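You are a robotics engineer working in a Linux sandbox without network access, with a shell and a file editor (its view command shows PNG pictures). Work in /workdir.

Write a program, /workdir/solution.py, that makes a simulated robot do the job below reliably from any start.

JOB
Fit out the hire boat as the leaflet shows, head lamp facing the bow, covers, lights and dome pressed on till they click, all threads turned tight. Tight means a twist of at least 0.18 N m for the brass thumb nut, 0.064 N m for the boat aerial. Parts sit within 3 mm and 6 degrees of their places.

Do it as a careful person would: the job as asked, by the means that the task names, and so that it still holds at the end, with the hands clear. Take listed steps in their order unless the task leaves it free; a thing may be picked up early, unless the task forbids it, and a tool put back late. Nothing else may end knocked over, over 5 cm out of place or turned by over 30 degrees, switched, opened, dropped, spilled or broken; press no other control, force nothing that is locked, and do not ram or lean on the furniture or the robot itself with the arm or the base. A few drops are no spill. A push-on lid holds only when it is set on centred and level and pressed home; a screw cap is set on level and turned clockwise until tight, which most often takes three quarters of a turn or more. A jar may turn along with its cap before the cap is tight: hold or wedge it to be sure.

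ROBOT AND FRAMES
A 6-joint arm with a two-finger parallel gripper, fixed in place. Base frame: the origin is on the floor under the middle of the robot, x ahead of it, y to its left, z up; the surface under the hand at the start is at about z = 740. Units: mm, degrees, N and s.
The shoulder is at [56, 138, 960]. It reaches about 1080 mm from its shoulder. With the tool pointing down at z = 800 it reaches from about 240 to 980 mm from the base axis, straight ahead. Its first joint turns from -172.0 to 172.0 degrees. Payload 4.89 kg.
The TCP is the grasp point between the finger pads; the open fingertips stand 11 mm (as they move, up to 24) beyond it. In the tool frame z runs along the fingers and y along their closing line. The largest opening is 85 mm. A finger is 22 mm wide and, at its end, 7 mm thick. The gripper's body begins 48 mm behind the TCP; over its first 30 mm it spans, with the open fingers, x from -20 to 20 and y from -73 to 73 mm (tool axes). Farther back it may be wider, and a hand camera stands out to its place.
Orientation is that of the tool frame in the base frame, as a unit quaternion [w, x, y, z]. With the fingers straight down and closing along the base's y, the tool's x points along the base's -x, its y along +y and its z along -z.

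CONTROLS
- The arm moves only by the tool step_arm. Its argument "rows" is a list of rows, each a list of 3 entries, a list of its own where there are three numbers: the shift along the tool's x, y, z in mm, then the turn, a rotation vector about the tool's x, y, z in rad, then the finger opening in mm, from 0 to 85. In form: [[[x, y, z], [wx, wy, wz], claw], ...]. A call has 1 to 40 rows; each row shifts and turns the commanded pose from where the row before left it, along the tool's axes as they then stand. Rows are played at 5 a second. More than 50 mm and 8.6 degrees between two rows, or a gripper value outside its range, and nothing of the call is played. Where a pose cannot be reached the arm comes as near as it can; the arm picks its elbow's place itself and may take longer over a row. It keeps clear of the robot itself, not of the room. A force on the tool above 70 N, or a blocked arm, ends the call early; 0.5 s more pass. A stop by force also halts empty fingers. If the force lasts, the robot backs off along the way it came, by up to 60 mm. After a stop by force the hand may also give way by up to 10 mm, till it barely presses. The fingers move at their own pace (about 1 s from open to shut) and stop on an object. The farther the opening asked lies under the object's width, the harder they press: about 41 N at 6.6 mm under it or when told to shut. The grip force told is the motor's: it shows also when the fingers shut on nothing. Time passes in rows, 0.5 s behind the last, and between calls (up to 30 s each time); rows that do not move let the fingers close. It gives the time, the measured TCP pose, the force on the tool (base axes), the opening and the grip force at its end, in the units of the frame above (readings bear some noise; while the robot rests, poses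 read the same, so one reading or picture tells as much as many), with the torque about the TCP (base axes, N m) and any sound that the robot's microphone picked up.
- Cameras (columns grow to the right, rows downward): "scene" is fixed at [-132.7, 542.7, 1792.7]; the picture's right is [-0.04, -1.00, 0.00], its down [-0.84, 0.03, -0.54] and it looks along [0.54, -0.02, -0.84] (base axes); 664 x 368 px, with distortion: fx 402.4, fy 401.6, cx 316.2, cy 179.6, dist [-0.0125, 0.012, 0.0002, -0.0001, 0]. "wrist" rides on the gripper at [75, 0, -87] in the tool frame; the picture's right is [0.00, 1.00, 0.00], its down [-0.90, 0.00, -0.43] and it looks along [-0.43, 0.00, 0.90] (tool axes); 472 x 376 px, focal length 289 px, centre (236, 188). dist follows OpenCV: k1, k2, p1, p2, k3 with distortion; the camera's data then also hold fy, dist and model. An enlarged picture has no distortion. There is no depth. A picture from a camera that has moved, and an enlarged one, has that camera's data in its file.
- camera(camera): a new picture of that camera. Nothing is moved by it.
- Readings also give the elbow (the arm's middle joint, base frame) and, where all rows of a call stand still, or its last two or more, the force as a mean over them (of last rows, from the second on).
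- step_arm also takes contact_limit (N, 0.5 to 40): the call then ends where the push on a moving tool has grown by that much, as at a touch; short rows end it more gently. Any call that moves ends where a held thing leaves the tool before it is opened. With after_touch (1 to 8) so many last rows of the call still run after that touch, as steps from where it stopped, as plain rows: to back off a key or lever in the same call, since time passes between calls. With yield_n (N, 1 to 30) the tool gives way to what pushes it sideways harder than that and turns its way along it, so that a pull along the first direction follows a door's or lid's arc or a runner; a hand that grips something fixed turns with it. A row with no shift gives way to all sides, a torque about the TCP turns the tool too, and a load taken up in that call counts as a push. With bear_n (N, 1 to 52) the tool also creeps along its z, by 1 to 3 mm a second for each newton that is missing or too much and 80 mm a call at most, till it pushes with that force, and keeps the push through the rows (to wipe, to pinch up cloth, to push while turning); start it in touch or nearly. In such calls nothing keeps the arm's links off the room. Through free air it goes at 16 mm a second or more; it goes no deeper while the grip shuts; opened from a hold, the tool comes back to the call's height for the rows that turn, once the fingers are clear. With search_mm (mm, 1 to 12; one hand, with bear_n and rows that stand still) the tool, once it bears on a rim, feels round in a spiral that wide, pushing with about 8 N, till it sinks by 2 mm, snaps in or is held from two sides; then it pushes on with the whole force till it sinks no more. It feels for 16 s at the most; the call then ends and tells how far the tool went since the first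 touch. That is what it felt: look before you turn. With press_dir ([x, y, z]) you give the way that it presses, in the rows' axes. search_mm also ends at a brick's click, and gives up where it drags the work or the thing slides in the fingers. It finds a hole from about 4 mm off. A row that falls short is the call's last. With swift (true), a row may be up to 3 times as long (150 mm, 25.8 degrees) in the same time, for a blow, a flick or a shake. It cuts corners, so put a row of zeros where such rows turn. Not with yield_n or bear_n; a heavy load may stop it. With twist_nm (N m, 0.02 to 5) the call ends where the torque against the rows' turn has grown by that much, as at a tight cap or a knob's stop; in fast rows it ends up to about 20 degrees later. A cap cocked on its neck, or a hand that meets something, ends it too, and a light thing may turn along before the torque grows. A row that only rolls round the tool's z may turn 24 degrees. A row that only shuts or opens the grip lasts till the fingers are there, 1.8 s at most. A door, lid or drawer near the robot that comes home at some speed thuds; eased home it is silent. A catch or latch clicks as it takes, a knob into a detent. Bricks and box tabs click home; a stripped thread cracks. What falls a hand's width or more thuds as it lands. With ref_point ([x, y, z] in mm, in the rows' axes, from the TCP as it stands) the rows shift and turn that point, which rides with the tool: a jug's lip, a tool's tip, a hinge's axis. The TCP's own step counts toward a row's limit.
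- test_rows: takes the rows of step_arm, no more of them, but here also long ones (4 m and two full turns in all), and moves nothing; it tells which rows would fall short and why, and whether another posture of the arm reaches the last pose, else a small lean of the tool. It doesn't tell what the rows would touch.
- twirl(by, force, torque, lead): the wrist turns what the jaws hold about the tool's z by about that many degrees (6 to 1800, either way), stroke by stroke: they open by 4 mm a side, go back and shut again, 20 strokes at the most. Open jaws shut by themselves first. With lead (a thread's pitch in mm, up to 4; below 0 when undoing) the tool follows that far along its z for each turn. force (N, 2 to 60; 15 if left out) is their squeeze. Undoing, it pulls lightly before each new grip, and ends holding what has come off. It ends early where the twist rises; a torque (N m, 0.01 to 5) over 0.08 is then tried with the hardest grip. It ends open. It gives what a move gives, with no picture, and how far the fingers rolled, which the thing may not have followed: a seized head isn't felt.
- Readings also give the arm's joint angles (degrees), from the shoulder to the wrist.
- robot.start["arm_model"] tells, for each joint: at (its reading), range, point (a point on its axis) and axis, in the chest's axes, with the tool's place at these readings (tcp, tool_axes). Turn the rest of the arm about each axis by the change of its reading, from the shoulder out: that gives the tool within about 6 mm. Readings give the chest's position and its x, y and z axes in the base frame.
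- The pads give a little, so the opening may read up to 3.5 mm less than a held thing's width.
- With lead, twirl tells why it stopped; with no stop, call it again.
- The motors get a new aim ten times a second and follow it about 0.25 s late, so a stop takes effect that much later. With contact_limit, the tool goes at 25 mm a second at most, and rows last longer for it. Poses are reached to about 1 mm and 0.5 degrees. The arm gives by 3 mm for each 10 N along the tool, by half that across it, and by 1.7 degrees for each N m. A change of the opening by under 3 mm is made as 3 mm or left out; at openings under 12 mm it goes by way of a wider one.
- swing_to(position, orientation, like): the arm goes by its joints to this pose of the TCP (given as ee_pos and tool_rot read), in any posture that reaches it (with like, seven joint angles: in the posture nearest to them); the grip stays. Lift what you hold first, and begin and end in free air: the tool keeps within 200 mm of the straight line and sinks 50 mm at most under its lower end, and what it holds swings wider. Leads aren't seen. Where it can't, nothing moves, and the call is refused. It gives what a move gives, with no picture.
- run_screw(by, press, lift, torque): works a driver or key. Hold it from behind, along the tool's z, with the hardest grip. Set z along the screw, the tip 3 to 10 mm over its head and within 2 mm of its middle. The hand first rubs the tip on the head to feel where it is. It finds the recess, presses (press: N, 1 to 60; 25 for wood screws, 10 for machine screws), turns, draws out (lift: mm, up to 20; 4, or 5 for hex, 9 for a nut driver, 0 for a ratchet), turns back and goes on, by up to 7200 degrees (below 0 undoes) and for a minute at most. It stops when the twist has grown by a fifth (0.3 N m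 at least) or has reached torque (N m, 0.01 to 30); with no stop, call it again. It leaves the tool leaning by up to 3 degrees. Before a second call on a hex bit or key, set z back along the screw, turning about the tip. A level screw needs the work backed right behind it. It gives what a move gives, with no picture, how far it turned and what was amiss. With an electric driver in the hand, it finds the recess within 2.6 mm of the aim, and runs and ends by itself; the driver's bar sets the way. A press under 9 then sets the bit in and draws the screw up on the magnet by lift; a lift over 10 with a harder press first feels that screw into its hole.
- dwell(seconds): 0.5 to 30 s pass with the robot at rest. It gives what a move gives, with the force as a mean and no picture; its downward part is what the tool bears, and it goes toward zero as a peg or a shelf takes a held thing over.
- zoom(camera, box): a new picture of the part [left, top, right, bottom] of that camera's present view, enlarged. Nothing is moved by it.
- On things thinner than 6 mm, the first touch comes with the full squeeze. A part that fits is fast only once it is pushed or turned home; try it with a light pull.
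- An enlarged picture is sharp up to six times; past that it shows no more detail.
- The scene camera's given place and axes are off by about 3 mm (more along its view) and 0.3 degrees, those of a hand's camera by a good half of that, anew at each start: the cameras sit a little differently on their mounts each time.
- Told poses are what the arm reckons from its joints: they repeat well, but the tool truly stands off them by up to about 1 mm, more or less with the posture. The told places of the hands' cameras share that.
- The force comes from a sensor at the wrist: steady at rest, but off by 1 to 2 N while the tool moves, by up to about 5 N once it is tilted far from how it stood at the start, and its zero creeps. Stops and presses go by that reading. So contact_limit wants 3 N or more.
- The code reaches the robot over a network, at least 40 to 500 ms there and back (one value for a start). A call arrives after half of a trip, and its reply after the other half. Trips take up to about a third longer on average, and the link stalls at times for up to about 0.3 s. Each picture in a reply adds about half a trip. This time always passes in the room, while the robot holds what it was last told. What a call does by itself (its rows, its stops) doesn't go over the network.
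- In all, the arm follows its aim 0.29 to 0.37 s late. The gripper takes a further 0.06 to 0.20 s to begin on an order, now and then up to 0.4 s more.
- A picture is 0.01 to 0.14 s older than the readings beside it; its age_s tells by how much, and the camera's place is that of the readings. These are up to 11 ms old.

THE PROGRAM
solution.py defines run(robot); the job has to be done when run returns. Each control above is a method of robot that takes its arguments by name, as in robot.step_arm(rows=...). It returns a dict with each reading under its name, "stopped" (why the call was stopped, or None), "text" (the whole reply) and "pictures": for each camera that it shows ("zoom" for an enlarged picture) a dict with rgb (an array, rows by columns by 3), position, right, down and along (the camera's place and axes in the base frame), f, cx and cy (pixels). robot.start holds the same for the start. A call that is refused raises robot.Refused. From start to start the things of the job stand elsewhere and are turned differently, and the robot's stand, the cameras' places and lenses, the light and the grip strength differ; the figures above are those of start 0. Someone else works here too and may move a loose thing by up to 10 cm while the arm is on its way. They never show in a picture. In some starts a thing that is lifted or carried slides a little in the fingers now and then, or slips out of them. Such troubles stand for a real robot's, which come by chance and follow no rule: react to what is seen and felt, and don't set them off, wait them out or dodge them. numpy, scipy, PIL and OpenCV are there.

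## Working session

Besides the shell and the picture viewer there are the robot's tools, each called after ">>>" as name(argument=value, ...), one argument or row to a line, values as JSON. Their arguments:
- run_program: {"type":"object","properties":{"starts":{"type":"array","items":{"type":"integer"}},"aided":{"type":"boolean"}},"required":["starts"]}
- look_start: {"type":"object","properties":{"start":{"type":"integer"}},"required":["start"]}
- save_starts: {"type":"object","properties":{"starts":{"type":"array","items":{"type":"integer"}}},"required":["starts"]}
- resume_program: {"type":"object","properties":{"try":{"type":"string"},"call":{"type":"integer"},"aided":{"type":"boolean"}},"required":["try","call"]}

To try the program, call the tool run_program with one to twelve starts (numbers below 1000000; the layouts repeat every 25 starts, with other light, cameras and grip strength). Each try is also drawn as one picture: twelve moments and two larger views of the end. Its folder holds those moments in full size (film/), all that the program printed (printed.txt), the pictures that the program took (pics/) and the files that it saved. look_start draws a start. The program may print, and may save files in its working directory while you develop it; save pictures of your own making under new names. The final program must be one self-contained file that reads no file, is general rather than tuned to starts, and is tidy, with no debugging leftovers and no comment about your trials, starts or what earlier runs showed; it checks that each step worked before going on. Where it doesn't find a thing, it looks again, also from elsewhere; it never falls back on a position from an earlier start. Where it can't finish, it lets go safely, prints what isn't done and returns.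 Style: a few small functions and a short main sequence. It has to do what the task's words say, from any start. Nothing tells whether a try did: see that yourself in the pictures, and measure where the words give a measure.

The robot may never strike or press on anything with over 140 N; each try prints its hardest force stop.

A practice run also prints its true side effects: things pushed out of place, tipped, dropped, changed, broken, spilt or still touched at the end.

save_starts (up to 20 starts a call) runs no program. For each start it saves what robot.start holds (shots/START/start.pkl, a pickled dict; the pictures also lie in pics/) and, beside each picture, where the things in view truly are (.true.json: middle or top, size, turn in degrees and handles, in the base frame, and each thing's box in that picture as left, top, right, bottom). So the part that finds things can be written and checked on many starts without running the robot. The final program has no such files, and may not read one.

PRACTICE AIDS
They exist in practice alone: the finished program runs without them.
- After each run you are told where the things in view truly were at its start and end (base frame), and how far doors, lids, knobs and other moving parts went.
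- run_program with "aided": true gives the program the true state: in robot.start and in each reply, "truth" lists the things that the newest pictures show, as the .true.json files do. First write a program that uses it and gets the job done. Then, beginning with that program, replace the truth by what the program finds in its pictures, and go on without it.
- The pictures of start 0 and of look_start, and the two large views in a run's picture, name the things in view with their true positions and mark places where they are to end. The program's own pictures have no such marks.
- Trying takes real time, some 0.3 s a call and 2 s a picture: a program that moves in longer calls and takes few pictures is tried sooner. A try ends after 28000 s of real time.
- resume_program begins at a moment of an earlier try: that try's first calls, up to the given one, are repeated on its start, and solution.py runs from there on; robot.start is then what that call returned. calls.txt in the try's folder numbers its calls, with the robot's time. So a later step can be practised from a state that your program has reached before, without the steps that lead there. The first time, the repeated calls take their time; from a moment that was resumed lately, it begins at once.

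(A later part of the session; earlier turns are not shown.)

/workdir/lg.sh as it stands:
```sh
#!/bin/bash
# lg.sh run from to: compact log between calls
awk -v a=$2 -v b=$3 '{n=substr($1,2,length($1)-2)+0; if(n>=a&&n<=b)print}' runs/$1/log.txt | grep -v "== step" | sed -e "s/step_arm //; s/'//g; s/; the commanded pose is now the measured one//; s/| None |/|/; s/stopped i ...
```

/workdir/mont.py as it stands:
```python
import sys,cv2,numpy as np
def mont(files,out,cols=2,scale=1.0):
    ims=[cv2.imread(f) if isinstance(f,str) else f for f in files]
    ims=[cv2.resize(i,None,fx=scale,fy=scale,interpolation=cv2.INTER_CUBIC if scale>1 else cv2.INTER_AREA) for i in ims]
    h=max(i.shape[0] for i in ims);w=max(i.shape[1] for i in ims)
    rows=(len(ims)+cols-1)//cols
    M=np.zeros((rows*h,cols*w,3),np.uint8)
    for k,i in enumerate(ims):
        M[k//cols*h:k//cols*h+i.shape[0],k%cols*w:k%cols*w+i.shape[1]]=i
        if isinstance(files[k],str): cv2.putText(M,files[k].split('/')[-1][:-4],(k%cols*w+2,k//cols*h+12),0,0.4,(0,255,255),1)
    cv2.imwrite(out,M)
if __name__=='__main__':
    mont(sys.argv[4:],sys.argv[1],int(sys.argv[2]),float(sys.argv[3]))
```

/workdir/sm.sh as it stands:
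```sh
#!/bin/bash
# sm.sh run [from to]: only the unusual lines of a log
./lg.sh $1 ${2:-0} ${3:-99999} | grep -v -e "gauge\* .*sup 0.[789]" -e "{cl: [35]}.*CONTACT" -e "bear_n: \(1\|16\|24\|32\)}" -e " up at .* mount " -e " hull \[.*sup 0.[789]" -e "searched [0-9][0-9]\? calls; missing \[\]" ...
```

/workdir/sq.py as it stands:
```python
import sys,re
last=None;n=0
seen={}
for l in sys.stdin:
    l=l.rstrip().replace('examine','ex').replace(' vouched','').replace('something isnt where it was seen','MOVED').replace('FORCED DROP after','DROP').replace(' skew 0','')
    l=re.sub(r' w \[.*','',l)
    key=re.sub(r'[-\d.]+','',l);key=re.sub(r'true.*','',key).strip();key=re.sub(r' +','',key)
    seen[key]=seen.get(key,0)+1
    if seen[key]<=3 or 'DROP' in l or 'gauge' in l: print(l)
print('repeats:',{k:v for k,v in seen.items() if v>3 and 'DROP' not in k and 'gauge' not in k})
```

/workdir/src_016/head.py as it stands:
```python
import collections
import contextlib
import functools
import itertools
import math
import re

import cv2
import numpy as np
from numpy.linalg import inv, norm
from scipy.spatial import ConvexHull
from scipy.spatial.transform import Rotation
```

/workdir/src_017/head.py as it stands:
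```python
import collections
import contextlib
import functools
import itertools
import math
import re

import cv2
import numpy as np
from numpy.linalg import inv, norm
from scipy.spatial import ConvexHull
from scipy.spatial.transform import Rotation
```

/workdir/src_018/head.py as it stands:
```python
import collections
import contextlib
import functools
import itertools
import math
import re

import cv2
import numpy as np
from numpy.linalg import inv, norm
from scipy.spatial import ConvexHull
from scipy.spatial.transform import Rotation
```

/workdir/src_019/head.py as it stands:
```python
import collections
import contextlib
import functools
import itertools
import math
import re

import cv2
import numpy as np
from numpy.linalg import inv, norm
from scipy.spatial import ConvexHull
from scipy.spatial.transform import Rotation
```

```bash
cd /workdir; cat src/h_work.py; cat dbg.py
```

```text
# ---------------------------------------------------------------- handling

SLIDES = [(0, 6, 0), (0, 12, 0), (6, 2, 0), (-6, 2, 0), (0, 3, 10), (0, 3, -10)]


def sighting(arm, kind, T):
    """An enlarged picture of a thing that is expected at that pose."""
    return arm.look(moved(T, kind.shape.middle), kind.shape.radius * 1.15 + 8)


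def confirm(arm, world, thing):
    """Check from here that the thing and its neighbours are where they were seen, and sharpen its pose."""
    missing = world.missing()
    review(world, arm.look())
    if thing.pose is not None:
        score, T = match(thing.kind, thing.pose, [sighting(arm, thing.kind, thing.pose)], world.bodies([thing]), 0.1)
        if score > 0.3 and norm(between(thing.pose, T)[3:]) < 90:
            thing.pose = T
        elif not thing.vouched:
            thing.lose()
    if world.missing() != missing:
        raise Trouble("something isn't where it was seen")


def pick(arm, world, thing, grip):
    """Take the thing by that grip and lift it."""
    planned, arm.opening = thing.pose, opening_for(world, thing, grip)[1]
    travel(arm, world, *backed(planned @ grip.entry, STAND_OFF))
    confirm(arm, world, thing)
    above, tool, opening = arm.tool, thing.pose @ grip.entry, opening_for(world, thing, grip)[1]
    if opening is None or abs(between(above @ shift(0, 0, STAND_OFF), tool)).max() > 20:
        raise Trouble("it lies otherwise than planned for")
    arm.opening, way = opening, drawing_out(world, thing, tool)
    clear = min(STAND_OFF, fingertip(opening) + 12 - bottom(thing.shape, inv(grip.entry)))
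    thing.lose()
    thing.failed_grips.append(grip.entry)
    if arm.follow(backed(tool, clear), pace=25) or arm.follow([tool], pace=4, contact_limit=5):
        arm.follow([*backed(arm.tool, clear), above], pace=25)
        raise Trouble("the fingers met something")
    arm.follow([tool])
    arm.grip(0)
    if not max(grip.width - 4.5, 1) < arm.width < span(thing.kind, grip) + 3:
        arm.grip(opening)
        arm.follow([above], pace=25)
        raise Trouble("the fingers did not close on it")
    arm.held, arm.hold, arm.in_hand = thing, grip._replace(width=max(grip.width, arm.width)), inv(grip.tool)
    if way.any():
        arm.follow(lifted(arm.tool, 2) + lifted(shift(*way) @ arm.tool, 2), pace=5)
    arm.follow([[T for T in lifted(arm.tool, 0, 10, 20, 40, 60) if joints_for(T, 3) is not None][-1]], pace=10)
    if thing.kind is LAMP and not grip.skew:
        face_lamp(arm, world)
    view = gauge(arm, world, [inv(grip.entry)] if grip.skew else [])
    if support(thing.kind.shape, view.tool @ arm.in_hand, view) < 0.4 and len(thing.failed_grips) < 3:
        set_down(arm, tool)
        raise Trouble("it can't be made out in the fingers")
    thing.failed_grips.pop()


def gauge(arm, world, also=()):
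    """Measure in a picture how the thing sits in the fingers; it may also sit in one of the given poses."""
    shape, pads, others = arm.held.kind.shape, shift(0, 0, fingertip(arm.width) - 8), world.bodies()
    view, roll = sighting(arm, arm.held.kind, arm.tool @ arm.in_hand), 0.02 if arm.hold.width > 5 else 0.5

    def fitted(start, pitch):
        def place(x, _=None):
            return view.tool @ pads @ nudge(x) @ inv(pads) @ start
        T = place(fit(shape, [view], place, (4, 0.5, 3, roll, pitch, 0.02), (4, 3, 2, 1.5, 1), others))
        slide = norm(between(inv(arm.in_hand) @ pads, inv(T) @ view.tool @ pads)[:3])
        return support(shape, T, view, others) - pitch / 150 - min(slide, 6) / 50, inv(view.tool) @ T
    fits = [(max(0.24, support(shape, view.tool @ arm.in_hand, view, others) - 0.04), arm.in_hand)]
    fits += [fitted(start, pitch) for start in (arm.in_hand, *also) for pitch in (0.01, 5)]
    if max(score for score, _ in fits) < 0.75:
        fits += [fitted(pads @ nudge((x, 0, z, 0, pitch, 0)) @ inv(pads) @ arm.in_hand, 5) for x, z, pitch in SLIDES]
    arm.in_hand = max(fits, key=lambda pair: pair[0])[1]
    return view


def face_lamp(arm, world):
    """Tell the held lamp's front from its back by whether the camera sees the lenses."""
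    ahead, aside, _ = (inv(arm.in_hand) @ CAMERA)[:3, 3]
    if abs(ahead) > 30 > abs(aside):
        arm.in_hand = arm.in_hand @ turn("z", 180 * (ahead > 0))
        view = gauge(arm, world)
        if support(Shape(LENSES), view.tool @ arm.in_hand @ turn("z", 180), view) > 0.4:
            arm.in_hand = arm.in_hand @ turn("z", 180)


def relocate(arm, world):
    """Fit the hull anew to a picture from here, which takes out the arm's own errors."""
    view = arm.look()
    view.margin, others = 2.5, world.bodies([BOAT]) + [(shape, view.tool @ T) for shape, T in arm.load()]
    for reaches in ((), (12, 8, 5), (40, 25, 15, 8, 5)):
        hull = settle(BOAT, level(world.hull, BENCH + DECK), [view], others, reaches)
        spread = np.array((1.5, 1.5, 1, 0.15, 0.15, 0.4)) * (2 if reaches else 1)
        hull = hull @ nudge(fit(HULL_TOP, [view], lambda x, _: hull @ nudge(x), spread, (4, 3, 2, 1.5), others))
        if support(HULL_TOP, hull, view, others) > 0.45:
            world.hull = hull
            return
    raise Trouble("the hull isn't where it was seen")


def let_go(arm):
    arm.held = None
    arm.grip(released(arm.hold.width))


def withdraw(arm):
    """Draw the fingers back; a hand that leans far goes out nearly level, from under what juts out."""
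    way = -arm.tool[:3, 2] * (1, 1, 0.3 if lean(arm.tool) > 50 else 1)
    arm.follow([shift(*25 * way) @ arm.tool], pace=10)
    arm.follow(backed(arm.tool, 55))


def set_down(arm, tool):
    """Lower the held thing till it bears, with the tool at about that pose, and let go of it."""
    if not arm.follow(lifted(tool, 5), pace=5, contact_limit=7):
        arm.follow(lifted(tool, -10), pace=1, contact_limit=3)
    let_go(arm)
    withdraw(arm)


def bring(arm, world, targets, hover, leeway):
    """Carry the held thing to that height over the best of the targets, and return that target.

    Where it has slid in the fingers by less than the leeway, the room for the grip as planned will do.
    """
    for in_hand in (arm.in_hand, inv(arm.hold.tool)):
        target = placing(world, arm.held, in_hand, arm.hold.width, targets, hover)[1]
        if target is not None and abs(between(in_hand, arm.in_hand)).max() < leeway:
            travel(arm, world, *lifted(target @ inv(arm.in_hand), hover))
            return target
    raise Trouble("it can't be set down as it is held")


def park(arm, world, rotation):
    """Set the held thing down on the bench, turned like that, and see how it has come to lie."""
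    thing = arm.held
    target = bring(arm, world, parking(world, thing, thing.last_seen, rotation), 30, 45)
    gauge(arm, world)
    set_down(arm, target @ inv(arm.in_hand))
    thing.last_seen, thing.failed_grips = moved(target, thing.shape.middle), []
    examine(arm, world, thing, target)
    thing.vouched = False


def drag(arm, world, thing):
    """Draw a thing that can't be gripped out to a freer place, with the closed fingers bearing on its top."""
    tool, way = dragging(world, thing) or (None, None)
    if tool is None:
        raise Trouble("there is no way to take it")
    planned, arm.opening = thing.pose, 0
    travel(arm, world, *backed(tool, STAND_OFF))
    confirm(arm, world, thing)
    if abs(between(planned, thing.pose)).max() > 4:
        raise Trouble("it lies otherwise than planned for")
    thing.lose()
    arm.follow(backed(tool, 15), pace=25)
    arm.follow([tool, *lifted(tool, -5)], pace=1, contact_limit=3)
    arm.follow([shift(*way) @ arm.tool], pace=4, bear_n=6, press_dir=(-arm.tool[2, :3]).tolist())
    withdraw(arm)


def blindness(arm, world, T):
    """The cost of what the camera would miss of the held part and of the deck, with the part at that pose."""
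    view = View(arm.lens, arm.correction, arm.width, T @ inv(arm.in_hand))
    view.margin, others, shape = 4, world.bodies([BOAT]), arm.held.kind.shape
    shown, whole = (len(view.edges(shape, T, bodies, 5000)[0]) for bodies in (others, ()))
    normals = view.edges(HULL_TOP, world.hull, [*others, (shape, T)], 5000)[2]
    return 40 * (1 - shown / max(whole, 1)) + 400 / (np.linalg.eigvalsh(normals.T @ normals)[0] + 10)


def align(arm, world, seat, height):
    """Bring the held part to that height over its seat; returns the tool's pose with the part seated."""
    for _ in range(4):
        gauge(arm, world)
        relocate(arm, world)
        tool = world.hull @ seat @ inv(arm.in_hand)
        error = between(arm.tool @ arm.in_hand, shift(0, 0, height) @ world.hull @ seat)
        arm.follow(lifted(tool, height), pace=10)
        if norm(error[:2]) < 0.6 and abs(error[2]) < 3 and norm(error[3:]) < 0.8:
            break
    return tool


def lower(arm, tool, step):
    """Whether the part gets down to its seat with the tool at that pose; where it bears early, push or feel for the way in."""
    def height():
        return arm.tool[2, 3] - tool[2, 3]
    arm.follow(lifted(tool, -3), pace=3, contact_limit=5)
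    for attempt in range(3):
        if height() > step.slack:
            arm.bear(10, **({} if attempt == 0 and height() < step.entry - 10 else {"search_mm": 3.5}))
            arm.bear(1)
            arm.follow(lifted(arm.tool, -3 - height()), pace=2, contact_limit=5)
    return height() < step.slack


def upright_at(arm, point):
    """The tool's pose at that point with the fingers straight down, headed as they are now."""
    return shift(*point) @ turn("z", heading(arm.tool[:, 1]) - 90) @ DOWN


def press(arm, forces):
    """Push ever harder till a click is heard, then ease off."""
    for force in forces:
        if not arm.clicked:
            arm.bear(force)
    arm.bear(1)


def click(arm, world, thing):
    """Press the part home: while it is held, then if need be with the fingertips on its top."""
    press(arm, (16, 24, 32))
    top = moved(world.hull @ thing.seat, (0, 0, thing.shape.high[2] + fingertip(0)))
    tool = upright_at(arm, (*(arm.tool @ arm.in_hand)[:2, 3], top[2]))
    let_go(arm)
    withdraw(arm)
    for _ in range(2):
        if not arm.clicked:
            arm.grip(0)
            arm.follow(lifted(tool, 12), pace=20)
            arm.follow(lifted(tool, -4), pace=2, contact_limit=5)
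            press(arm, (30, 42, 52, 52))
            withdraw(arm)
    if not arm.clicked:
        raise Trouble("no click was heard")


def tighten(arm, twist):
    """Turn the part, from straight above its axis, till the twist rises at once on a further try."""
    axis = moved(arm.tool @ arm.in_hand, (0, 0, inv(arm.in_hand)[2, 3]))
    let_go(arm)
    arm.follow([upright_at(arm, axis)], pace=2)
    for _ in range(8):
        reply = arm.robot.twirl(by=1080, force=20, torque=1.5 * twist, lead=0.8)
        tight = "twist" in (arm.note(reply) or "") and float(re.search(r"rolled: (\S+)", reply["text"])[1]) < 60
        if tight:
            break
    let_go(arm)
    withdraw(arm)
    if not tight:
        raise Trouble("it doesn't get tight")


def seated(arm, world, thing):
    """Whether pictures show the part on its seat: one from here, or else, with the hull located anew, others from close by."""
    def shown(view):
        T, others = world.hull @ thing.seat, world.bodies([thing])
        offset = fit(shape, [view], lambda x, _: shift(*x) @ T, (1, 1, 1), (3, 2, 1.5, 1), others)
        return norm(offset) < 6 and support(shape, shift(*offset) @ T, view, others) > 0.35
    shape = thing.kind.shape
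    if shown(sighting(arm, thing.kind, world.hull @ thing.seat)):
        return True
    check_hull(arm, world)
    middle = moved(world.hull @ thing.seat, shape.middle)
    return any(shown(view) for side in (0, 120, 240) for view in look_at(arm, world, middle, 300, 30, side, shape.radius + 20))


def mount(arm, world, step):
    """Put the held part on its seat and fix it there."""
    thing, hover = arm.held, step.entry + 25
    targets = [(blindness(arm, world, shift(0, 0, step.entry + 6) @ T), T) for _, T in seats(world, step)]
    seat = inv(world.hull) @ bring(arm, world, targets, hover, 5)
    for _ in range(2):
        tool, arm.clicked = align(arm, world, seat, step.entry + 6), False
        if lower(arm, tool, step):
            break
        arm.follow(lifted(arm.tool, tool[2, 3] + hover - arm.tool[2, 3]), pace=8)
    else:
        raise Trouble("it doesn't go in")
    thing.seat = seat
    if step.twist:
        tighten(arm, step.twist)
    elif step.click:
        click(arm, world, thing)
    else:
        let_go(arm)
        withdraw(arm)
    if not seated(arm, world, thing):
        thing.seat, thing.last_seen = None, (world.hull @ seat)[:3, 3]
        raise Trouble("it isn't on its seat")


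def do_step(arm, world, step):
    """Find the step's part, bring it within easy reach and upright if need be, and mount it."""
    troubles = collections.Counter()
    for _ in range(20):
        try:
            if arm.held:
                park(arm, world, arm.tool @ arm.in_hand)
            check_hull(arm, world)
            search(arm, world, [step.kind])
            thing, grip, rotation = plan(arm, world, step)
            if grip is None:
                drag(arm, world, thing)
                continue
            pick(arm, world, thing, grip)
            if rotation is None:
                return mount(arm, world, step)
            park(arm, world, rotation)
        except (Trouble, arm.robot.Refused) as trouble:
            print(f"{step.kind.name}: {trouble}")
            troubles[str(trouble)] += 1
            if max(troubles.values()) > 5 or sum(thing.seat is not None for thing in world.things) > STEPS.index(step):
                raise
    raise Trouble("too many tries")


def stand_clear(arm, world):
    """Set down what is still held, and raise the hand."""
    with contextlib.suppress(Trouble):
        if arm.held:
            park(arm, world, arm.tool @ arm.in_hand)
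    with contextlib.suppress(Trouble):
        if arm.held:
            set_down(arm, shift(0, 0, BENCH - arm.tool[2, 3]) @ arm.tool)
    arm.follow([arm_frames(q)[2] for q in ascent(arm.joints, [(hand(85), np.eye(4))], BENCH + 280)])


def run(robot):
    arm, world, todo = Arm(robot), World(), list(STEPS)
    try:
        find_boat(arm, world)
        calibrate(arm, world)
        survey(arm, world)
        search(arm, world, [step.kind for step in STEPS])
        while todo:
            do_step(arm, world, todo[0])
            todo.pop(0)
    except (Trouble, robot.Refused) as trouble:
        print(f"Stopped: {trouble}. Not done: {', '.join(step.kind.name for step in todo)}.")
    stand_clear(arm, world)
# development only: logging, overlays, checkpoints
import pickle,time,traceback,os
np.set_printoptions(precision=1,suppress=True,linewidth=200)
LOG=open('log.txt','w',buffering=1);N=[0];T0=time.time();CUR={}
def log(*a): print(f'[{N[0]}]',*a,file=LOG)
STD=('clock','ee_pos','tool_rot','contact_force','torque:','gripper_','joint','elbow','chest')
class Spy:
    def __init__(s,r): s.r=r;s.start=r.start;s.Refused=r.Refused
    def __getattr__(s,n):
        def f(**k):
            N[0]+=1;rep=getattr(s.r,n)(**k);CUR['clock']=rep.get('clock') or CUR.get('clock')
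            if rep.get('truth') is not None and n in('camera','zoom'): CUR['truth']=rep['truth']
            if n in('camera','zoom'): return rep
            CUR['w']=(CUR.get('w',[])+[rep['gripper_width']])[-3:]
            o={a:b for a,b in k.items() if a!='rows'};ex=[l for l in rep['text'].split('\n') if not l.startswith(STD+('mean force','stops so far')) and l.strip()]
            if 'press_dir' in o: del o['press_dir']
            if (o and n!='dwell' and (rep['stopped'] or list(o)!=['contact_limit'] or CUR.get('tool') is not None)) or ex or rep['stopped']:
                z=f"dz={rep['ee_pos'][2]-CUR['tool'][2,3]:.1f}" if CUR.get('tool') is not None else ''
                log('   ',n,o,z,'F',rep['contact_force'],'M',rep['torque'],'w',rep['gripper_width'],'|',rep['stopped'] and rep['stopped'].replace('the force on the tool changed by as much as was asked; the commanded pose now lies on the row','CONTACT@').split('@')[0],'|',' / '.join(l for l in ex if not (rep['stopped'] and rep['stopped'] in l))[:400])
            return rep
        return f
def overlay(name,v,items):
    im=np.ascontiguousarray(v.rgb[...,::-1]).astype(np.uint8)
    for sh,T,oth in items:
        for a in v.edges(sh,T,oth,700)[1].round().astype(int): im[a[1],a[0]]=(255,255,0)
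    os.makedirs('ov',exist_ok=True);cv2.imwrite(f'ov/{N[0]:04d}_{name}.png',im)
def keep(name,v,*a):
    os.makedirs('dat',exist_ok=True);p=dict(rgb=v.rgb.astype(np.uint8),position=v.told[:3,3],right=v.told[:3,0],down=v.told[:3,1],along=v.told[:3,2],f=v.focal,cx=v.centre[0]+.5,cy=v.centre[1]+.5)
    pickle.dump((p,inv(v.told)@v.camera,*a),open(f'dat/{N[0]:04d}_{name}.pkl','wb'))
def wrapf(name,after=None,before=None):
    f=globals()[name]
    def g(*a,**k):
        b=before(*a,**k) if before else None
        try: r=f(*a,**k)
        except Trouble as e:
            if name!='do_step' and not hasattr(e,'x'): e.x=1;log(' !!',name,e,'w',CUR.get('w'))
            raise
        if after: after(r,b,*a,**k)
        return r
    globals()[name]=g
_look=Arm.look
def look(s,*a,**k): CUR['view']=_look(s,*a,**k);return CUR['view']
Arm.look=look
def a_gauge(r,b,arm,world,*also):
    v=CUR['view'];k=arm.held.kind;P=shift(0,0,fingertip(arm.width)-8);d=between(P,arm.in_hand@inv(b)@P);su=support(k.shape,v.tool@arm.in_hand,v)
    if also or abs(d).max()>.8 or su<.6: log('  gauge'+'*'*len(also),d,f'sup {su:.2f} w {arm.width}')
    overlay('hand',v,[(k.shape,v.tool@arm.in_hand,())]);keep('hand',v,k.name,b,arm.in_hand,arm.width,bool(also))
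wrapf('gauge',a_gauge,lambda arm,*a:arm.in_hand)
def a_lamp(r,b,arm,world): log('  lamp flipped' if abs(between(b,arm.in_hand)).max()>90 else '  lamp kept',round(support(Shape(LENSES),CUR['view'].tool@arm.in_hand,CUR['view']),2))
wrapf('face_lamp',a_lamp,lambda arm,w:arm.in_hand)
def cls(T): return 'up' if T[2,2]>.9 else 'top' if T[2,2]<-.9 else ('x' if abs(T[2,0])>.7 else 'y')
NAMES={'hopper':'bait hopper','power pack':'boat power pack','green light':'green side','red light':'red side'}
def truly(t,c):
    tr=[x for x in CUR.get('truth') or [] if NAMES.get(t.kind.name,t.kind.name) in x['name']]
    if not tr: return ''
    x=min(tr,key=lambda x:norm(c-x['centre']));return f"true d{norm(c-x['centre']):.0f} tilt{x['tilt']}"
def pk(v): return (dict(rgb=v.rgb.astype(np.uint8),position=v.told[:3,3],right=v.told[:3,0],down=v.told[:3,1],along=v.told[:3,2],f=v.focal,cx=v.centre[0]+.5,cy=v.centre[1]+.5),inv(v.told)@v.camera)
_lie=lie_of
def lie_of(kind,views,area,others):
    T=_lie(kind,views,area,others);CUR['lie']=(len(views),-1 if T is None else likeness(kind,T,views,others)[0])
    os.makedirs('dat',exist_ok=True);pickle.dump((kind.name,[pk(v) for v in views],area,T),open(f'dat/{N[0]:04d}_lie.pkl','wb'));return T
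def a_exam(r,b,arm,world,t,guess):
    g=moved(guess,t.shape.middle)
    if t.pose is None: log('  examine',t.kind.name,'NOT THERE',g,'n%d like %.2f'%CUR['lie'],truly(t,g))
    else: c=moved(t.pose,t.shape.middle);log('  examine',t.kind.name,cls(t.pose),f'off {norm(c-g):.0f}','n%d like %.2f'%CUR['lie'],truly(t,c),'vouched'*bool(t.vouched))
wrapf('examine',a_exam)
wrapf('drag',lambda r,b,arm,world,t:log('  dragged'))
wrapf('seated',lambda r,b,*a:None if r and N[0]-b<3 else log('  seated?',r,N[0]-b),lambda *a:N[0])
def a_search(r,b,arm,world,k):
    if N[0]>b: log('  searched',N[0]-b,'calls; missing',[t.kind.name for t in world.missing()])
wrapf('search',a_search,lambda *a:N[0])
def a_rel(r,b,arm,world,*a):
    v=CUR['view'];o=world.bodies([BOAT])+[(s,v.tool@T) for s,T in arm.load()]
    d=between(b,world.hull);su=support(HULL_TOP,world.hull,v,o)
    if abs(d).max()>.6 or su<.65: log('  hull',d,f'sup {su:.2f}')
    keep('hull',v,world.hull);overlay('hull',v,[(HULL_TOP,world.hull,o)])
wrapf('relocate',a_rel,lambda arm,world,*a:world.hull)
def a_conf(r,b,arm,world,t):
    v=CUR['view'];(abs(between(b,t.pose)).max()>3) and log('  confirm',between(b,t.pose),f'like {likeness(t.kind,t.pose,[v],world.bodies([t]))[0]:.2f}');overlay('see',v,[(t.kind.shape,t.pose,())]);keep('see',v,t.kind.name,t.pose)
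wrapf('confirm',a_conf,lambda arm,world,t:t.pose)
def a_plan(r,b,arm,world,step):
    t,g,rot=r;CUR['tool']=None;log(f'{t.kind.name} {cls(t.pose)} at',t.pose[:3,3].round(),'drag' if g is None else ('mount' if rot is None else 'haul' if rot is t.pose else 'right')+f' tilt {lean(g.tool):.0f} w {g.width} cost {g.cost} skew {g.skew}',f'clock {CUR.get("clock")} real {time.time()-T0:.0f}')
    os.makedirs('ck',exist_ok=True);pickle.dump((arm.correction,arm.opening,world.hull,world.card,world.area,world.ground,[(t.pose,t.seat,t.last_seen) for t in world.things]),open(f'ck/p{N[0]}.pkl','wb'))
    if g is not None and CUR.pop('arm_drop',0): CUR['drop']=RNG.uniform(*DROP[1:])
wrapf('plan',a_plan)
def a_chk(r,b,arm,world):
    v=CUR['view'];d=between(b[0],world.hull);su=support(HULL_TOP,world.hull,v,world.bodies([BOAT]))
    if N[0]==b[1] or abs(d).max()>3 or su<.68: log('  overview',d[[0,1,5]],f'sup {su:.2f}',N[0]-b[1]);keep('over',v,world.hull)
wrapf('check_hull',a_chk,lambda arm,world:(world.hull,N[0]))
wrapf('lower',None,lambda arm,tool,*a:CUR.update(tool=tool))
wrapf('survey',lambda r,b,arm,world:log('survey missing',[t.kind.name for t in world.missing()]))
wrapf('pick');wrapf('park')
def save(arm,world,step):
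    os.makedirs('ck',exist_ok=True);i=STEPS.index(step)
    pickle.dump((arm.correction,arm.opening,world.hull,world.card,world.area,world.ground,[(t.pose,t.seat,t.last_seen) for t in world.things]),open(f'ck/{i}.pkl','wb'));log('== step',i,'begins after call',N[0]);CUR['drop']=None;CUR['arm_drop']=RNG.random()<DROP[0];CUR['lost']=0;CUR['t0']=time.time()
wrapf('do_step',None,save)
import random
RNG=random.Random()
_follow=Arm.follow
def follow(s,poses,pace=48,**o):
    if not s.held: CUR['carried']=0
    if s.held and CUR.get('drop') and not o:
        rows=[];last=s.tool;k=None
        for t in poses:
            d=between(last,t);c=max(1,math.ceil(max(norm(d[:3])/pace,norm(d[3:])/8.4)))
            for j in range(c):
                st=between(nudge(d*j/c),nudge(d*(j+1)/c));CUR['carried']+=norm(st[:3])
                if k is None and CUR['carried']>CUR['drop']: k=len(rows)
                rows.append([st[:3].tolist(),np.radians(st[3:]).tolist(),0. if k is None else min(85.,s.width+30)])
            last=t
        if k is not None and k<37:
            log('  FORCED DROP after',round(CUR['drop']));CUR['drop']=None
            r=s.robot.step_arm(rows=rows[:k+3]);s.opening=rows[k][2];r['stopped']='the held thing left the tool';s.note(r)
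    return _follow(s,poses,pace,**o)
Arm.follow=follow
_run=run
def run(robot):
    robot=Spy(robot);RNG.seed(int(np.asarray(robot.start['pictures']['wrist']['rgb']).sum()))
    try:
        if RESUME:
            N[0]=RESUME[2]
            arm,world=Arm(robot),World()
            arm.correction,arm.opening,world.hull,world.card,world.area,world.ground,P=pickle.load(open(f'/workdir/runs/{RESUME[0]}/ck/{RESUME[1]}.pkl','rb'))
            for t,p in zip(world.things,P): t.pose,t.seat,t.last_seen=p
            for step in STEPS[RESUME[1]:]: do_step(arm,world,step)
        else:
            del STEPS_END[:]
            _run(robot)
    except Exception: log(''.join(l for l in traceback.format_exc().splitlines(True) if '^^' not in l and 'in g' not in l and 'r=f(' not in l)[-700:]);print('EXC')
    log('end clock',CUR.get('clock'),'real',time.time()-T0)
STEPS_END=[]
class Skip(Exception): pass
_plan=plan
def plan(*a):
    if time.time()-CUR['t0']>1000: raise Skip('too long')
    try: return _plan(*a)
    except Trouble:
        CUR['lost']+=1
        if DROP[0] and CUR['lost']>0: raise Skip('not found')
        raise
_do=do_step
def do_step(arm,world,step):
    i=STEPS.index(step)
    if i in ONLY and not (i in NEEDS and NEEDS[i] in CUR.setdefault('failed',[])):
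        try: return _do(arm,world,step)
        except (Trouble,Skip) as e:
            if arm.held or not DROP[0] and not isinstance(e,Skip): raise
            log('GAVE UP',e)
            for t in world.missing():
                if t.kind is step.kind and sum(u.seat is not None for u in world.things)<=i: t.seat=shift(0,0,-2000);break
    CUR.setdefault('failed',[]).append(i)
NEEDS={6:4,7:5,9:8,10:9,11:9,18:8}
_tighten=tighten
def tighten(arm,twist):
    if TWIRL: return _tighten(arm,twist)
    let_go(arm);withdraw(arm)
```

```bash
cd /workdir; ls runs | tail -15; ls runs/019_start109 runs/019_start109/film; ./sm.sh 019_start102 | python3 sq.py | cut -c1-260 | head -70
```

```text
018_start84
018_start85
018_start86
019_start101
019_start102
019_start103
019_start105
019_start106
019_start107
019_start109
019_start111
019_start75
019_start79
019_start83
019_start85
runs/019_start109:
calls.txt
ck
dat
film
film.png
log.txt
ov
pics
printed.txt
solution.py

runs/019_start109/film:
00_0s.png
01_52s.png
02_122s.png
03_199s.png
04_283s.png
05_435s.png
06_601s.png
07_934s.png
08_1169s.png
09_1493s.png
10_1747s.png
11_2049s.png
[31] survey missing [aerial]
[46] ex aerial NOT THERE [437.7 437.5 834. ] n4 like 0.13
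[59] ex aerial NOT THERE [457.7 419.4 834. ] n4 like 0.10
[72] ex aerial NOT THERE [479.3 408.5 834. ] n4 like 0.13
[154] ex aerial up off 105 n4 like 0.57
[154] searched 123 calls; missing []
[199] {} w 1.6 | row 6: the held thing left the tool |
[199] !! pick SLIP
[217] ex power pack y off 1 n4 like 0.80 true d1 tilt90
[217] power pack y at [794. 299. 758.] right tilt 60 w 70 cost 9.0
[249] ex power pack up off 0 n4 like 0.89 true d1 tilt0
[261] {} w 0.0 | row 5: the held thing left the tool |
[261] !! pick SLIP
[279] ex power pack up off 0 n4 like 0.86 true d1 tilt0
[377] !! pick the fingers did not close on it
[395] ex drive motor up off 1 n4 like 0.41 true d1 tilt0
[454] {bear_n: 10, search_mm: 3.5} dz=0.3 w 27.6 | went: [0.6, -0.7, -0.4]
[517] {bear_n: 10} dz=5.7 w 45.6 |
[520] {bear_n: 10, search_mm: 3.5} dz=2.3 w 45.6 | went: [0.6, -0.4, -3.5]
[584] gauge [ 0.7 -0. -0.8 -0. -0. 0. ] sup 0.87 w 23.9
[623] twirl {by: 1080, torque: 0.27} dz=4.2 w 44.3 | fingers rolled: 1050.0 / strokes: 7
[624] twirl {by: 1080, torque: 0.27} dz=3.2 w 44.0 | fingers rolled: 900.0 / strokes: 6
[625] twirl {by: 1080, torque: 0.27} dz=2.8 w 44.0 | TWIST | fingers rolled: 203.0 / strokes: 4
[626] twirl {by: 1080, torque: 0.27} dz=2.9 w 44.0 | TWIST | fingers rolled: 0.0 / strokes: 2
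[658] twirl {by: 1080, torque: 0.27} dz=4.1 w 44.0 | fingers rolled: 1050.0 / strokes: 7
[660] twirl {by: 1080, torque: 0.27} dz=2.1 w 44.0 | TWIST | fingers rolled: 229.0 / strokes: 4
[691] gauge [ 0.2 0. -0.9 -0. -0. -0. ] sup 0.64 w 8.1
[729] gauge [ 0.1 -0.1 -0.8 0.1 -0.7 0. ] sup 0.92 w 2.8
[733] gauge [ 1.6 -0.1 -0.3 0.3 0. 0. ] sup 0.92 w 2.8
[762] gauge [ 1. -0.8 -0.1 1.1 2.4 -0. ] sup 0.84 w 2.8
[777] overview [ 0.9 -0.3 0.3] sup 0.59 3
[786] lamp kept 0.14
[792] hull [-0.5 1. 1.1 0. 0. -0.3] sup 0.62
[813] overview [-0.2 -0.5 0.1] sup 0.60 3
[813] green light x at [826. -40. 752.] right tilt 60 w 23 cost 9.0
[817] confirm [-0. -0.2 3.3 -0.7 -0. -0. ] like 0.32
[823] !! pick the fingers did not close on it
[826] overview [ 0.2 -0.1 0.2] sup 0.65 3
[842] ex green light x off 1 n4 like 0.76
[842] green light x at [822. -20. 752.] right tilt 45 w 23 cost 13.0
[874] ex green light up off 1 n4 like 0.74
[889] {} w 0.0 | row 16: the held thing left the tool | heard: thud
[910] ex green light x off 1 n3 like 0.68
[910] green light x at [827. 444. 752.] haul tilt 90 w 23 cost 36.0 skew 60
[921] gauge* [ 0.9 -1.4 0.5 -0.8 0. 60. ] sup 0.68 w 33.2
[924] gauge [-1. -1.3 0.1 -0. 0. 0. ] sup 0.91 w 33.2
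[941] ex green light x off 1 n4 like 0.77
[944] green light x at [686. 255. 752.] right tilt 60 w 23 cost 9.0
[975] ex green light up off 1 n4 like 0.76
[1000] gauge [-0.5 -0.1 0.9 -0. 0. -0. ] sup 0.93 w 22.9
[1004] gauge [ 0.5 0.1 -0.9 0. 0. 0. ] sup 0.93 w 22.9
[1018] red light x at [746. 63. 752.] haul tilt 90 w 23 cost 6.0
[1049] ex red light x off 2 n4 like 0.71 true d1 tilt90
[1052] red light x at [705. 58. 752.] right tilt 60 w 23 cost 9.0
[1084] ex red light up off 0 n4 like 0.67 true d1 tilt0
[1102] gauge [ 0.6 0. -1.3 0. 0. 0. ] sup 0.96 w 22.9
[1110] {bear_n: 10, search_mm: 3.5} dz=6.6 w 22.9 | went: [-1.0, -1.6, -2.6]
[1133] {} w 1.6 | row 6: the held thing left the tool |
[1133] !! pick SLIP
[1151] ex dome up off 0 n4 like 0.82
[1167] hull [12.4 7.1 -0.6 -0.1 -0. 0.4] sup 0.50
[1171] hull [ 2. -0.7 0.1 0.1 -0. -0.1] sup 0.56
[1182] {bear_n: 10, search_mm: 3.5} dz=2.7 w 35.3 | row 5: SANK | went: [0.3, 0.0, -6.0]
[1193] end
repeats: {'[]exaerialNOTTHERE[]nlike': 8, '[]twirl{by:,torque:}dz=w|fingersrolled:/strokes:': 5, '[]twirl{by:,torque:}dz=w|TWIST|fingersrolled:/strokes:': 6, '[]overview[]sup': 11, '[]hull[]sup': 4}
```

View /workdir/runs/019_start109/film.png

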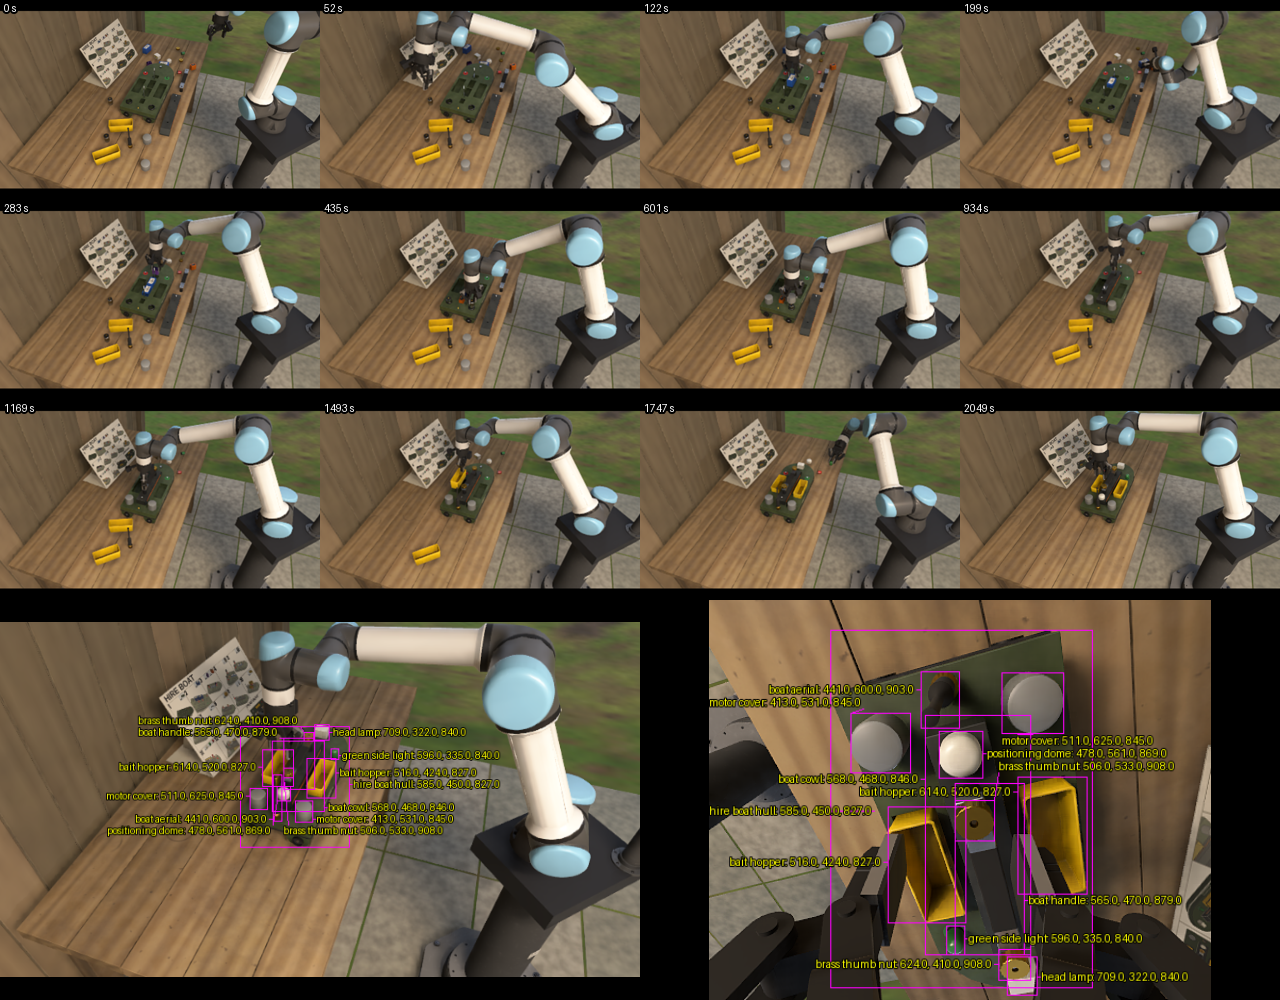

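```bash
cd /workdir; cat lib.py | head -60; ls runs/019_start102/ov | awk -F_ '$1>810 && $1<825 || $1>1160 && $1<1175'; grep -n "confirm\|did not close" runs/019_start*/log.txt | cut -c1-200
```

```text
# offline access to the sources
import os;os.environ["OMP_NUM_THREADS"]=os.environ["OPENBLAS_NUM_THREADS"]="1"
import glob,pickle,json,time,sys
for _f in ['/workdir/src/head.py']+sorted(glob.glob('/workdir/src/[a-z]_*.py')): exec(compile(open(_f).read(),_f,'exec'))
from mont import mont
np.set_printoptions(precision=2,suppress=True,linewidth=170)
def survey(s): return pickle.load(open(glob.glob(f'/workdir/runs/00[78]_start{s}/views.pkl')[0],'rb'))
def start(s): return pickle.load(open(f'/workdir/shots/{s}/start.pkl','rb'))
def truth(s): return json.load(open(f'/workdir/shots/{s}/pics/000_scene.true.json'))['things']
def loadpic(f):
    d=json.load(open(f[:-4]+'.json'));d={k:(np.array(v) if isinstance(v,list) else v) for k,v in d.items()}
    d['rgb']=cv2.imread(f)[...,::-1].copy();return d
def bgr(v,sc=1): return cv2.resize(np.ascontiguousarray(v.rgb[...,::-1]).astype(np.uint8),None,fx=sc,fy=sc,interpolation=cv2.INTER_CUBIC)
def draw(im,v,shape,T,sc=1,col=(255,255,0),others=()):
    u=v.edges(shape,T,others,2000)[1]
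    for a in ((u+.5)*sc-.5).round().astype(int):
        if 0<=a[0]<im.shape[1] and 0<=a[1]<im.shape[0]: im[a[1],a[0]]=col
    return im
def world_of(s,upto=0):
    w=World();w.hull,w.card,w.area,P=pickle.load(open(f'/workdir/tmp/det{s}.pkl','rb'))
    for i,(t,T) in enumerate(zip(w.things,P)):
        if T is not None: w.ground.append(moved(T,t.shape.corners)[:,:2])
        if i<upto: t.seat=shift(*STEPS[i].seat)
        else: t.pose=T
    return w
def why(w,tool,opening,ignore=()):
    q=joints_for(tool)
    if q is None: return 'reach'
    f,wr,tool=arm_frames(q);names={id(k.bulk):k.name for k in globals().values() if isinstance(k,Kind)};names.update({id(HULL):'hull',id(LEAFLET):'leaflet',id(WALL):'wall',id(STAND):'stand'})
    B=[(f'hand{i}',Shape([so.corners],spacing=5),tool) for i,so in enumerate(hand(round(opening)).solids)]+[('wrist',WRIST,wr),('fore',FOREARM,f)]
    r=[(moved(T,sh.corners)[:,2].min()-BENCH,n,'bench') for n,sh,T in B]+[(gap(sh,T,*b),n,names[id(b[0])]) for n,sh,T in B for b in w.bodies(ignore)]
    return ' '.join(f'{n}-{m}:{d:.1f}' for d,n,m in sorted(r)[:3])
def ck(run,i):
    w=World();corr,op,w.hull,w.card,w.area,w.ground,P=pickle.load(open(f'/workdir/runs/{run}/ck/{i}.pkl','rb'))[:7]
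    for t,p in zip(w.things,P): t.pose,t.seat,t.last_seen=p
    return w,corr
def dat(run,n):
    d=pickle.load(open(glob.glob(f'/workdir/runs/{run}/dat/{n:04d}_*.pkl')[0],'rb'));return (View(d[0],d[1]),*d[2:])
def drops(pat='014_*'):
    for f in sorted(glob.glob(f'/workdir/runs/{pat}/drop/*.pkl')):
        d=pickle.load(open(f,'rb'));d['id']=f.split('/')[-3].split('start')[1]+'/'+f[-8:-4];yield d
def views_of(d,k): return [View(p,c,round(d['width'])) for p,c in d[k]]
def crop(v,c,r,n=200):
    u=v.project(c);k=r*v.focal/norm(c-v.eye);s=n/2/k
    return cv2.warpAffine(bgr(v),np.array([[s,0,n/2-s*u[0]],[0,s,n/2-s*u[1]]]),(n,n),flags=cv2.INTER_CUBIC)
KINDS={k.name:k for k in list(globals().values()) if isinstance(k,Kind)}
0817_see.png
1162_hand.png
1166_hand.png
1167_hull.png
1170_hand.png
1171_hull.png
1174_hand.png
runs/019_start101/log.txt:136:[641]  !! confirm something isn't where it was seen w [49.9, 43.2, 43.2]
runs/019_start101/log.txt:155:[762]   confirm [ 0.   2.6 -0.9  8.5 -0.   0.1] like 0.57
runs/019_start102/log.txt:45:[377]  !! pick the fingers did not close on it w [0.0, 48.4, 48.4]
runs/019_start102/log.txt:142:[817]   confirm [-0.  -0.2  3.3 -0.7 -0.  -0. ] like 0.32
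runs/019_start102/log.txt:143:[823]  !! pick the fingers did not close on it w [29.1, 42.8, 42.8]
runs/019_start105/log.txt:4:[38]  !! confirm something isn't where it was seen w [85.0, 56.3, 56.3]
runs/019_start105/log.txt:128:[656]  !! confirm something isn't where it was seen w [14.0, 61.9, 61.9]
runs/019_start106/log.txt:122:[603]   confirm [ 3.6  1.2  0.   0.   0.  -0.5] like 0.90
runs/019_start106/log.txt:160:[809]   confirm [-0.   0.6  3.3 -3.  -0.  -0. ] like 0.82
runs/019_start107/log.txt:36:[276]  !! pick the fingers did not close on it w [0.0, 66.0, 66.0]
runs/019_start107/log.txt:152:[741]  !! confirm something isn't where it was seen w [31.7, 43.6, 43.6]
runs/019_start109/log.txt:38:[280]  !! pick the fingers did not close on it w [0.0, 65.9, 65.9]
runs/019_start109/log.txt:126:[678]  !! confirm something isn't where it was seen w [14.1, 62.7, 62.7]
runs/019_start109/log.txt:140:[730]   confirm [-0.1  2.4  5.3 13.5 -0.   0.2] like 0.31
runs/019_start109/log.txt:141:[736]  !! pick the fingers did not close on it w [32.0, 43.2, 43.2]
runs/019_start109/log.txt:158:[831]  !! confirm something isn't where it was seen w [31.4, 43.2, 43.2]
runs/019_start85/log.txt:140:[712]  !! pick the fingers did not close on it w [0.0, 42.8, 42.8]
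runs/019_start85/log.txt:159:[835]   confirm [ 0.  -1.3 -0.6 -4.   0.  -0.1] like 0.78
```

```bash
cd /workdir; cat > tmp/z1.py <<'E'
import sys;sys.path.insert(0,'/workdir')
from lib import *
ims=[cv2.imread(f) for f in ['runs/019_start102/ov/0817_see.png','runs/019_start109/ov/0730_see.png','runs/019_start102/ov/1167_hull.png','runs/019_start102/ov/1171_hull.png']]
cv2.imwrite('tmp/a.png',np.vstack([np.hstack(ims[:2]),np.hstack(ims[2:])]))
E
python3 tmp/z1.py
```

```text
(no output)
```

View /workdir/tmp/a.png

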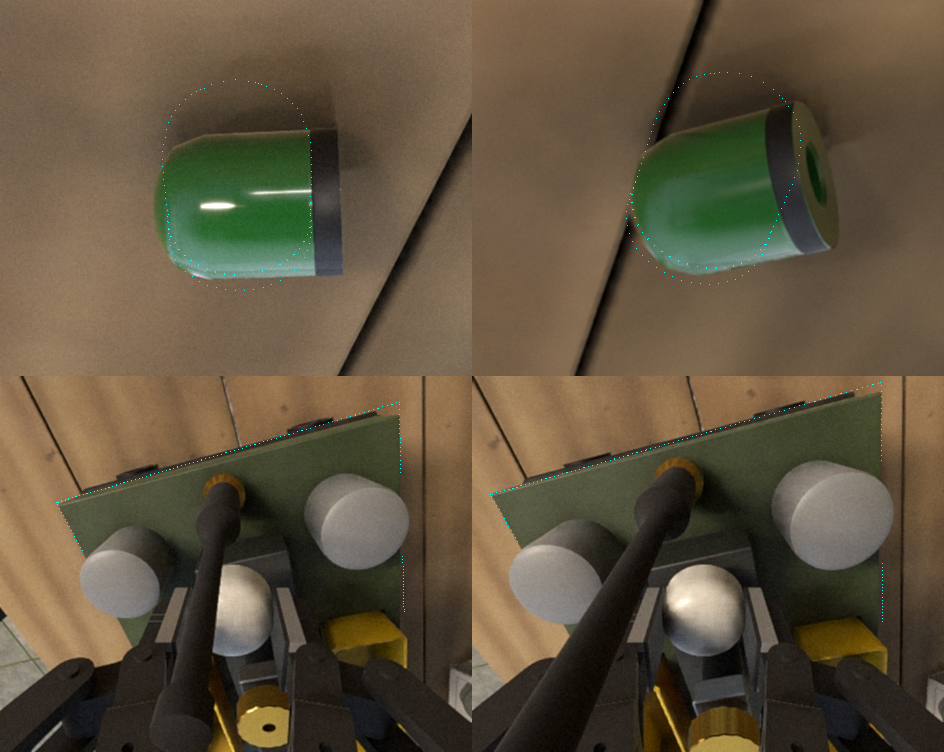

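```bash
cd /workdir; sed -n '/== step 17/,$p' runs/019_start102/log.txt | cut -c1-220; ls runs/019_start102/dat | grep over
```

```text
[1015] == step 17 begins after call 1015
[1018]   overview [-0.3 -0.5 -0.1] sup 0.59 3
[1018] red light x at [746.  63. 752.] haul tilt 90 w 23 cost 6.0 skew 0 clock 2284.9 real 3170
[1029]   gauge* [-0.5 -0.3  0.   0.  -0.  -0. ] sup 0.94 w 22.9
[1034]     step_arm {'contact_limit': 3}  F [0.7, -0.1, 1.7] M [0.06, 0.1, 0.04] w 22.9 | stopped in row 8: CONTACT | 
[1049]   examine red light x off 2 n4 like 0.71 true d1 tilt90 vouched
[1052]   overview [ 0.5 -0.2  0.1] sup 0.65 3
[1052] red light x at [705.  58. 752.] right tilt 60 w 23 cost 9.0 skew 0 clock 2361.9 real 3237
[1064]   gauge* [ 0.6 -0.3 -0.3  0.  -0.   0. ] sup 0.93 w 22.9
[1069]     step_arm {'contact_limit': 3}  F [6.6, -3.0, 0.2] M [0.3, 0.49, 0.59] w 22.9 | stopped in row 8: CONTACT | 
[1084]   examine red light up off 0 n4 like 0.67 true d1 tilt0 vouched
[1087]   overview [ 0.1  0.2 -0. ] sup 0.67 3
[1087] red light up at [719.  62. 741.] mount tilt 0 w 23 cost 3 skew 0 clock 2429.8 real 3300
[1098]   gauge* [-0.5 -0.4 -0.   0.   0.   0. ] sup 0.94 w 22.9
[1102]   gauge [ 0.6  0.  -1.3  0.   0.   0. ] sup 0.96 w 22.9
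[1103]   hull [-1.   0.6  0.5  0.  -0.  -0.4] sup 0.76
[1109]     step_arm {'contact_limit': 5} dz=11.2 F [0.9, -0.2, 2.1] M [0.1, 0.14, 0.02] w 22.9 | stopped in row 5: CONTACT | 
[1110]     step_arm {'bear_n': 10, 'search_mm': 3.5} dz=6.6 F [-0.1, 4.0, 7.5] M [0.29, 0.14, 0.0] w 22.9 | None | the tool went since the first touch: [-1.0, -1.6, -2.6]
[1111]     step_arm {'bear_n': 1} dz=6.7 F [-1.2, 3.1, 2.2] M [0.28, 0.18, 0.0] w 22.9 | None | 
[1112]     step_arm {'contact_limit': 5} dz=6.7 F [-0.2, 1.3, 1.1] M [0.26, 0.16, 0.02] w 22.9 | stopped in row 3: CONTACT | 
[1113]     step_arm {'bear_n': 16} dz=6.2 F [-3.4, 2.6, 15.2] M [0.21, 0.35, 0.02] w 22.9 | None | 
[1114]     step_arm {'bear_n': 24} dz=4.9 F [-4.7, 1.5, 24.0] M [0.2, 0.42, 0.02] w 22.9 | None | 
[1115]     step_arm {'bear_n': 32} dz=0.5 F [-4.5, 4.2, 31.0] M [0.18, 0.3, 0.0] w 22.3 | None | heard: snap
[1116]     step_arm {'bear_n': 1} dz=0.6 F [1.5, 5.5, 1.1] M [0.22, 0.11, -0.01] w 22.3 | None | 
[1121] == step 18 begins after call 1121
[1124]   overview [ 1.   0.6 -0.5] sup 0.65 3
[1124] dome up at [820. 137. 741.] mount tilt 0 w 36 cost 3 skew 0 clock 2501.8 real 3487
[1133]     step_arm {}  F [1.7, -0.8, 0.8] M [0.14, 0.24, 0.01] w 1.6 | stopped in row 6: the held thing left the tool; the commanded pose is now the measured one | 
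[1133]  !! pick it slipped out of the fingers w [56.4, 35.6, 1.6]
[1136]   overview [-17.3  -3.    0.8] sup 0.59 3
[1151]   examine dome up off 0 n4 like 0.82  vouched
[1151]   searched 15 calls; missing []
[1151] dome up at [823. 134. 741.] mount tilt 0 w 36 cost 3 skew 0 clock 2564.3 real 3559
[1162]   gauge* [-0.3 -0.3 -1.   0.  -0.  -0. ] sup 0.89 w 35.3
[1167]   hull [12.4  7.1 -0.6 -0.1 -0.   0.4] sup 0.50
[1171]   hull [ 2.  -0.7  0.1  0.1 -0.  -0.1] sup 0.56
[1175]   hull [ 0.8  0.6 -0.   0.  -0.   0.2] sup 0.55
[1179]   hull [ 0.6 -4.   0.2 -0.1  0.  -1.1] sup 0.84
[1181]     step_arm {'contact_limit': 5} dz=9.2 F [1.2, 0.1, 0.4] M [0.02, 0.15, 0.01] w 35.3 | stopped in row 5: CONTACT | 
[1182]     step_arm {'bear_n': 10, 'search_mm': 3.5} dz=2.7 F [0.5, -0.4, 2.9] M [0.05, 0.08, 0.03] w 35.3 | stopped in row 5: it sank and bears again, or is held from two sides; the commanded pose is now the measured on
[1183]     step_arm {'bear_n': 1} dz=3.5 F [0.4, -0.1, 0.9] M [0.03, 0.07, 0.02] w 35.3 | None | 
[1184]     step_arm {'contact_limit': 5} dz=2.7 F [1.1, -0.1, 1.9] M [0.06, 0.14, 0.02] w 35.3 | stopped in row 4: CONTACT | 
[1185]     step_arm {'bear_n': 16} dz=2.5 F [-0.6, -2.2, 15.4] M [-0.03, 0.17, 0.02] w 35.3 | None | 
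[1186]     step_arm {'bear_n': 24} dz=1.5 F [-2.3, -3.7, 24.0] M [-0.08, 0.26, 0.01] w 35.3 | None | heard: snap
[1187]     step_arm {'bear_n': 1} dz=1.6 F [1.4, -0.2, -1.2] M [0.08, 0.1, 0.01] w 35.3 | None | 
[1193] end clock 2623.5 real 3648.3098311424255
0777_over.pkl
0813_over.pkl
0826_over.pkl
0877_over.pkl
0892_over.pkl
0978_over.pkl
1018_over.pkl
1052_over.pkl
1087_over.pkl
1124_over.pkl
1136_over.pkl
```

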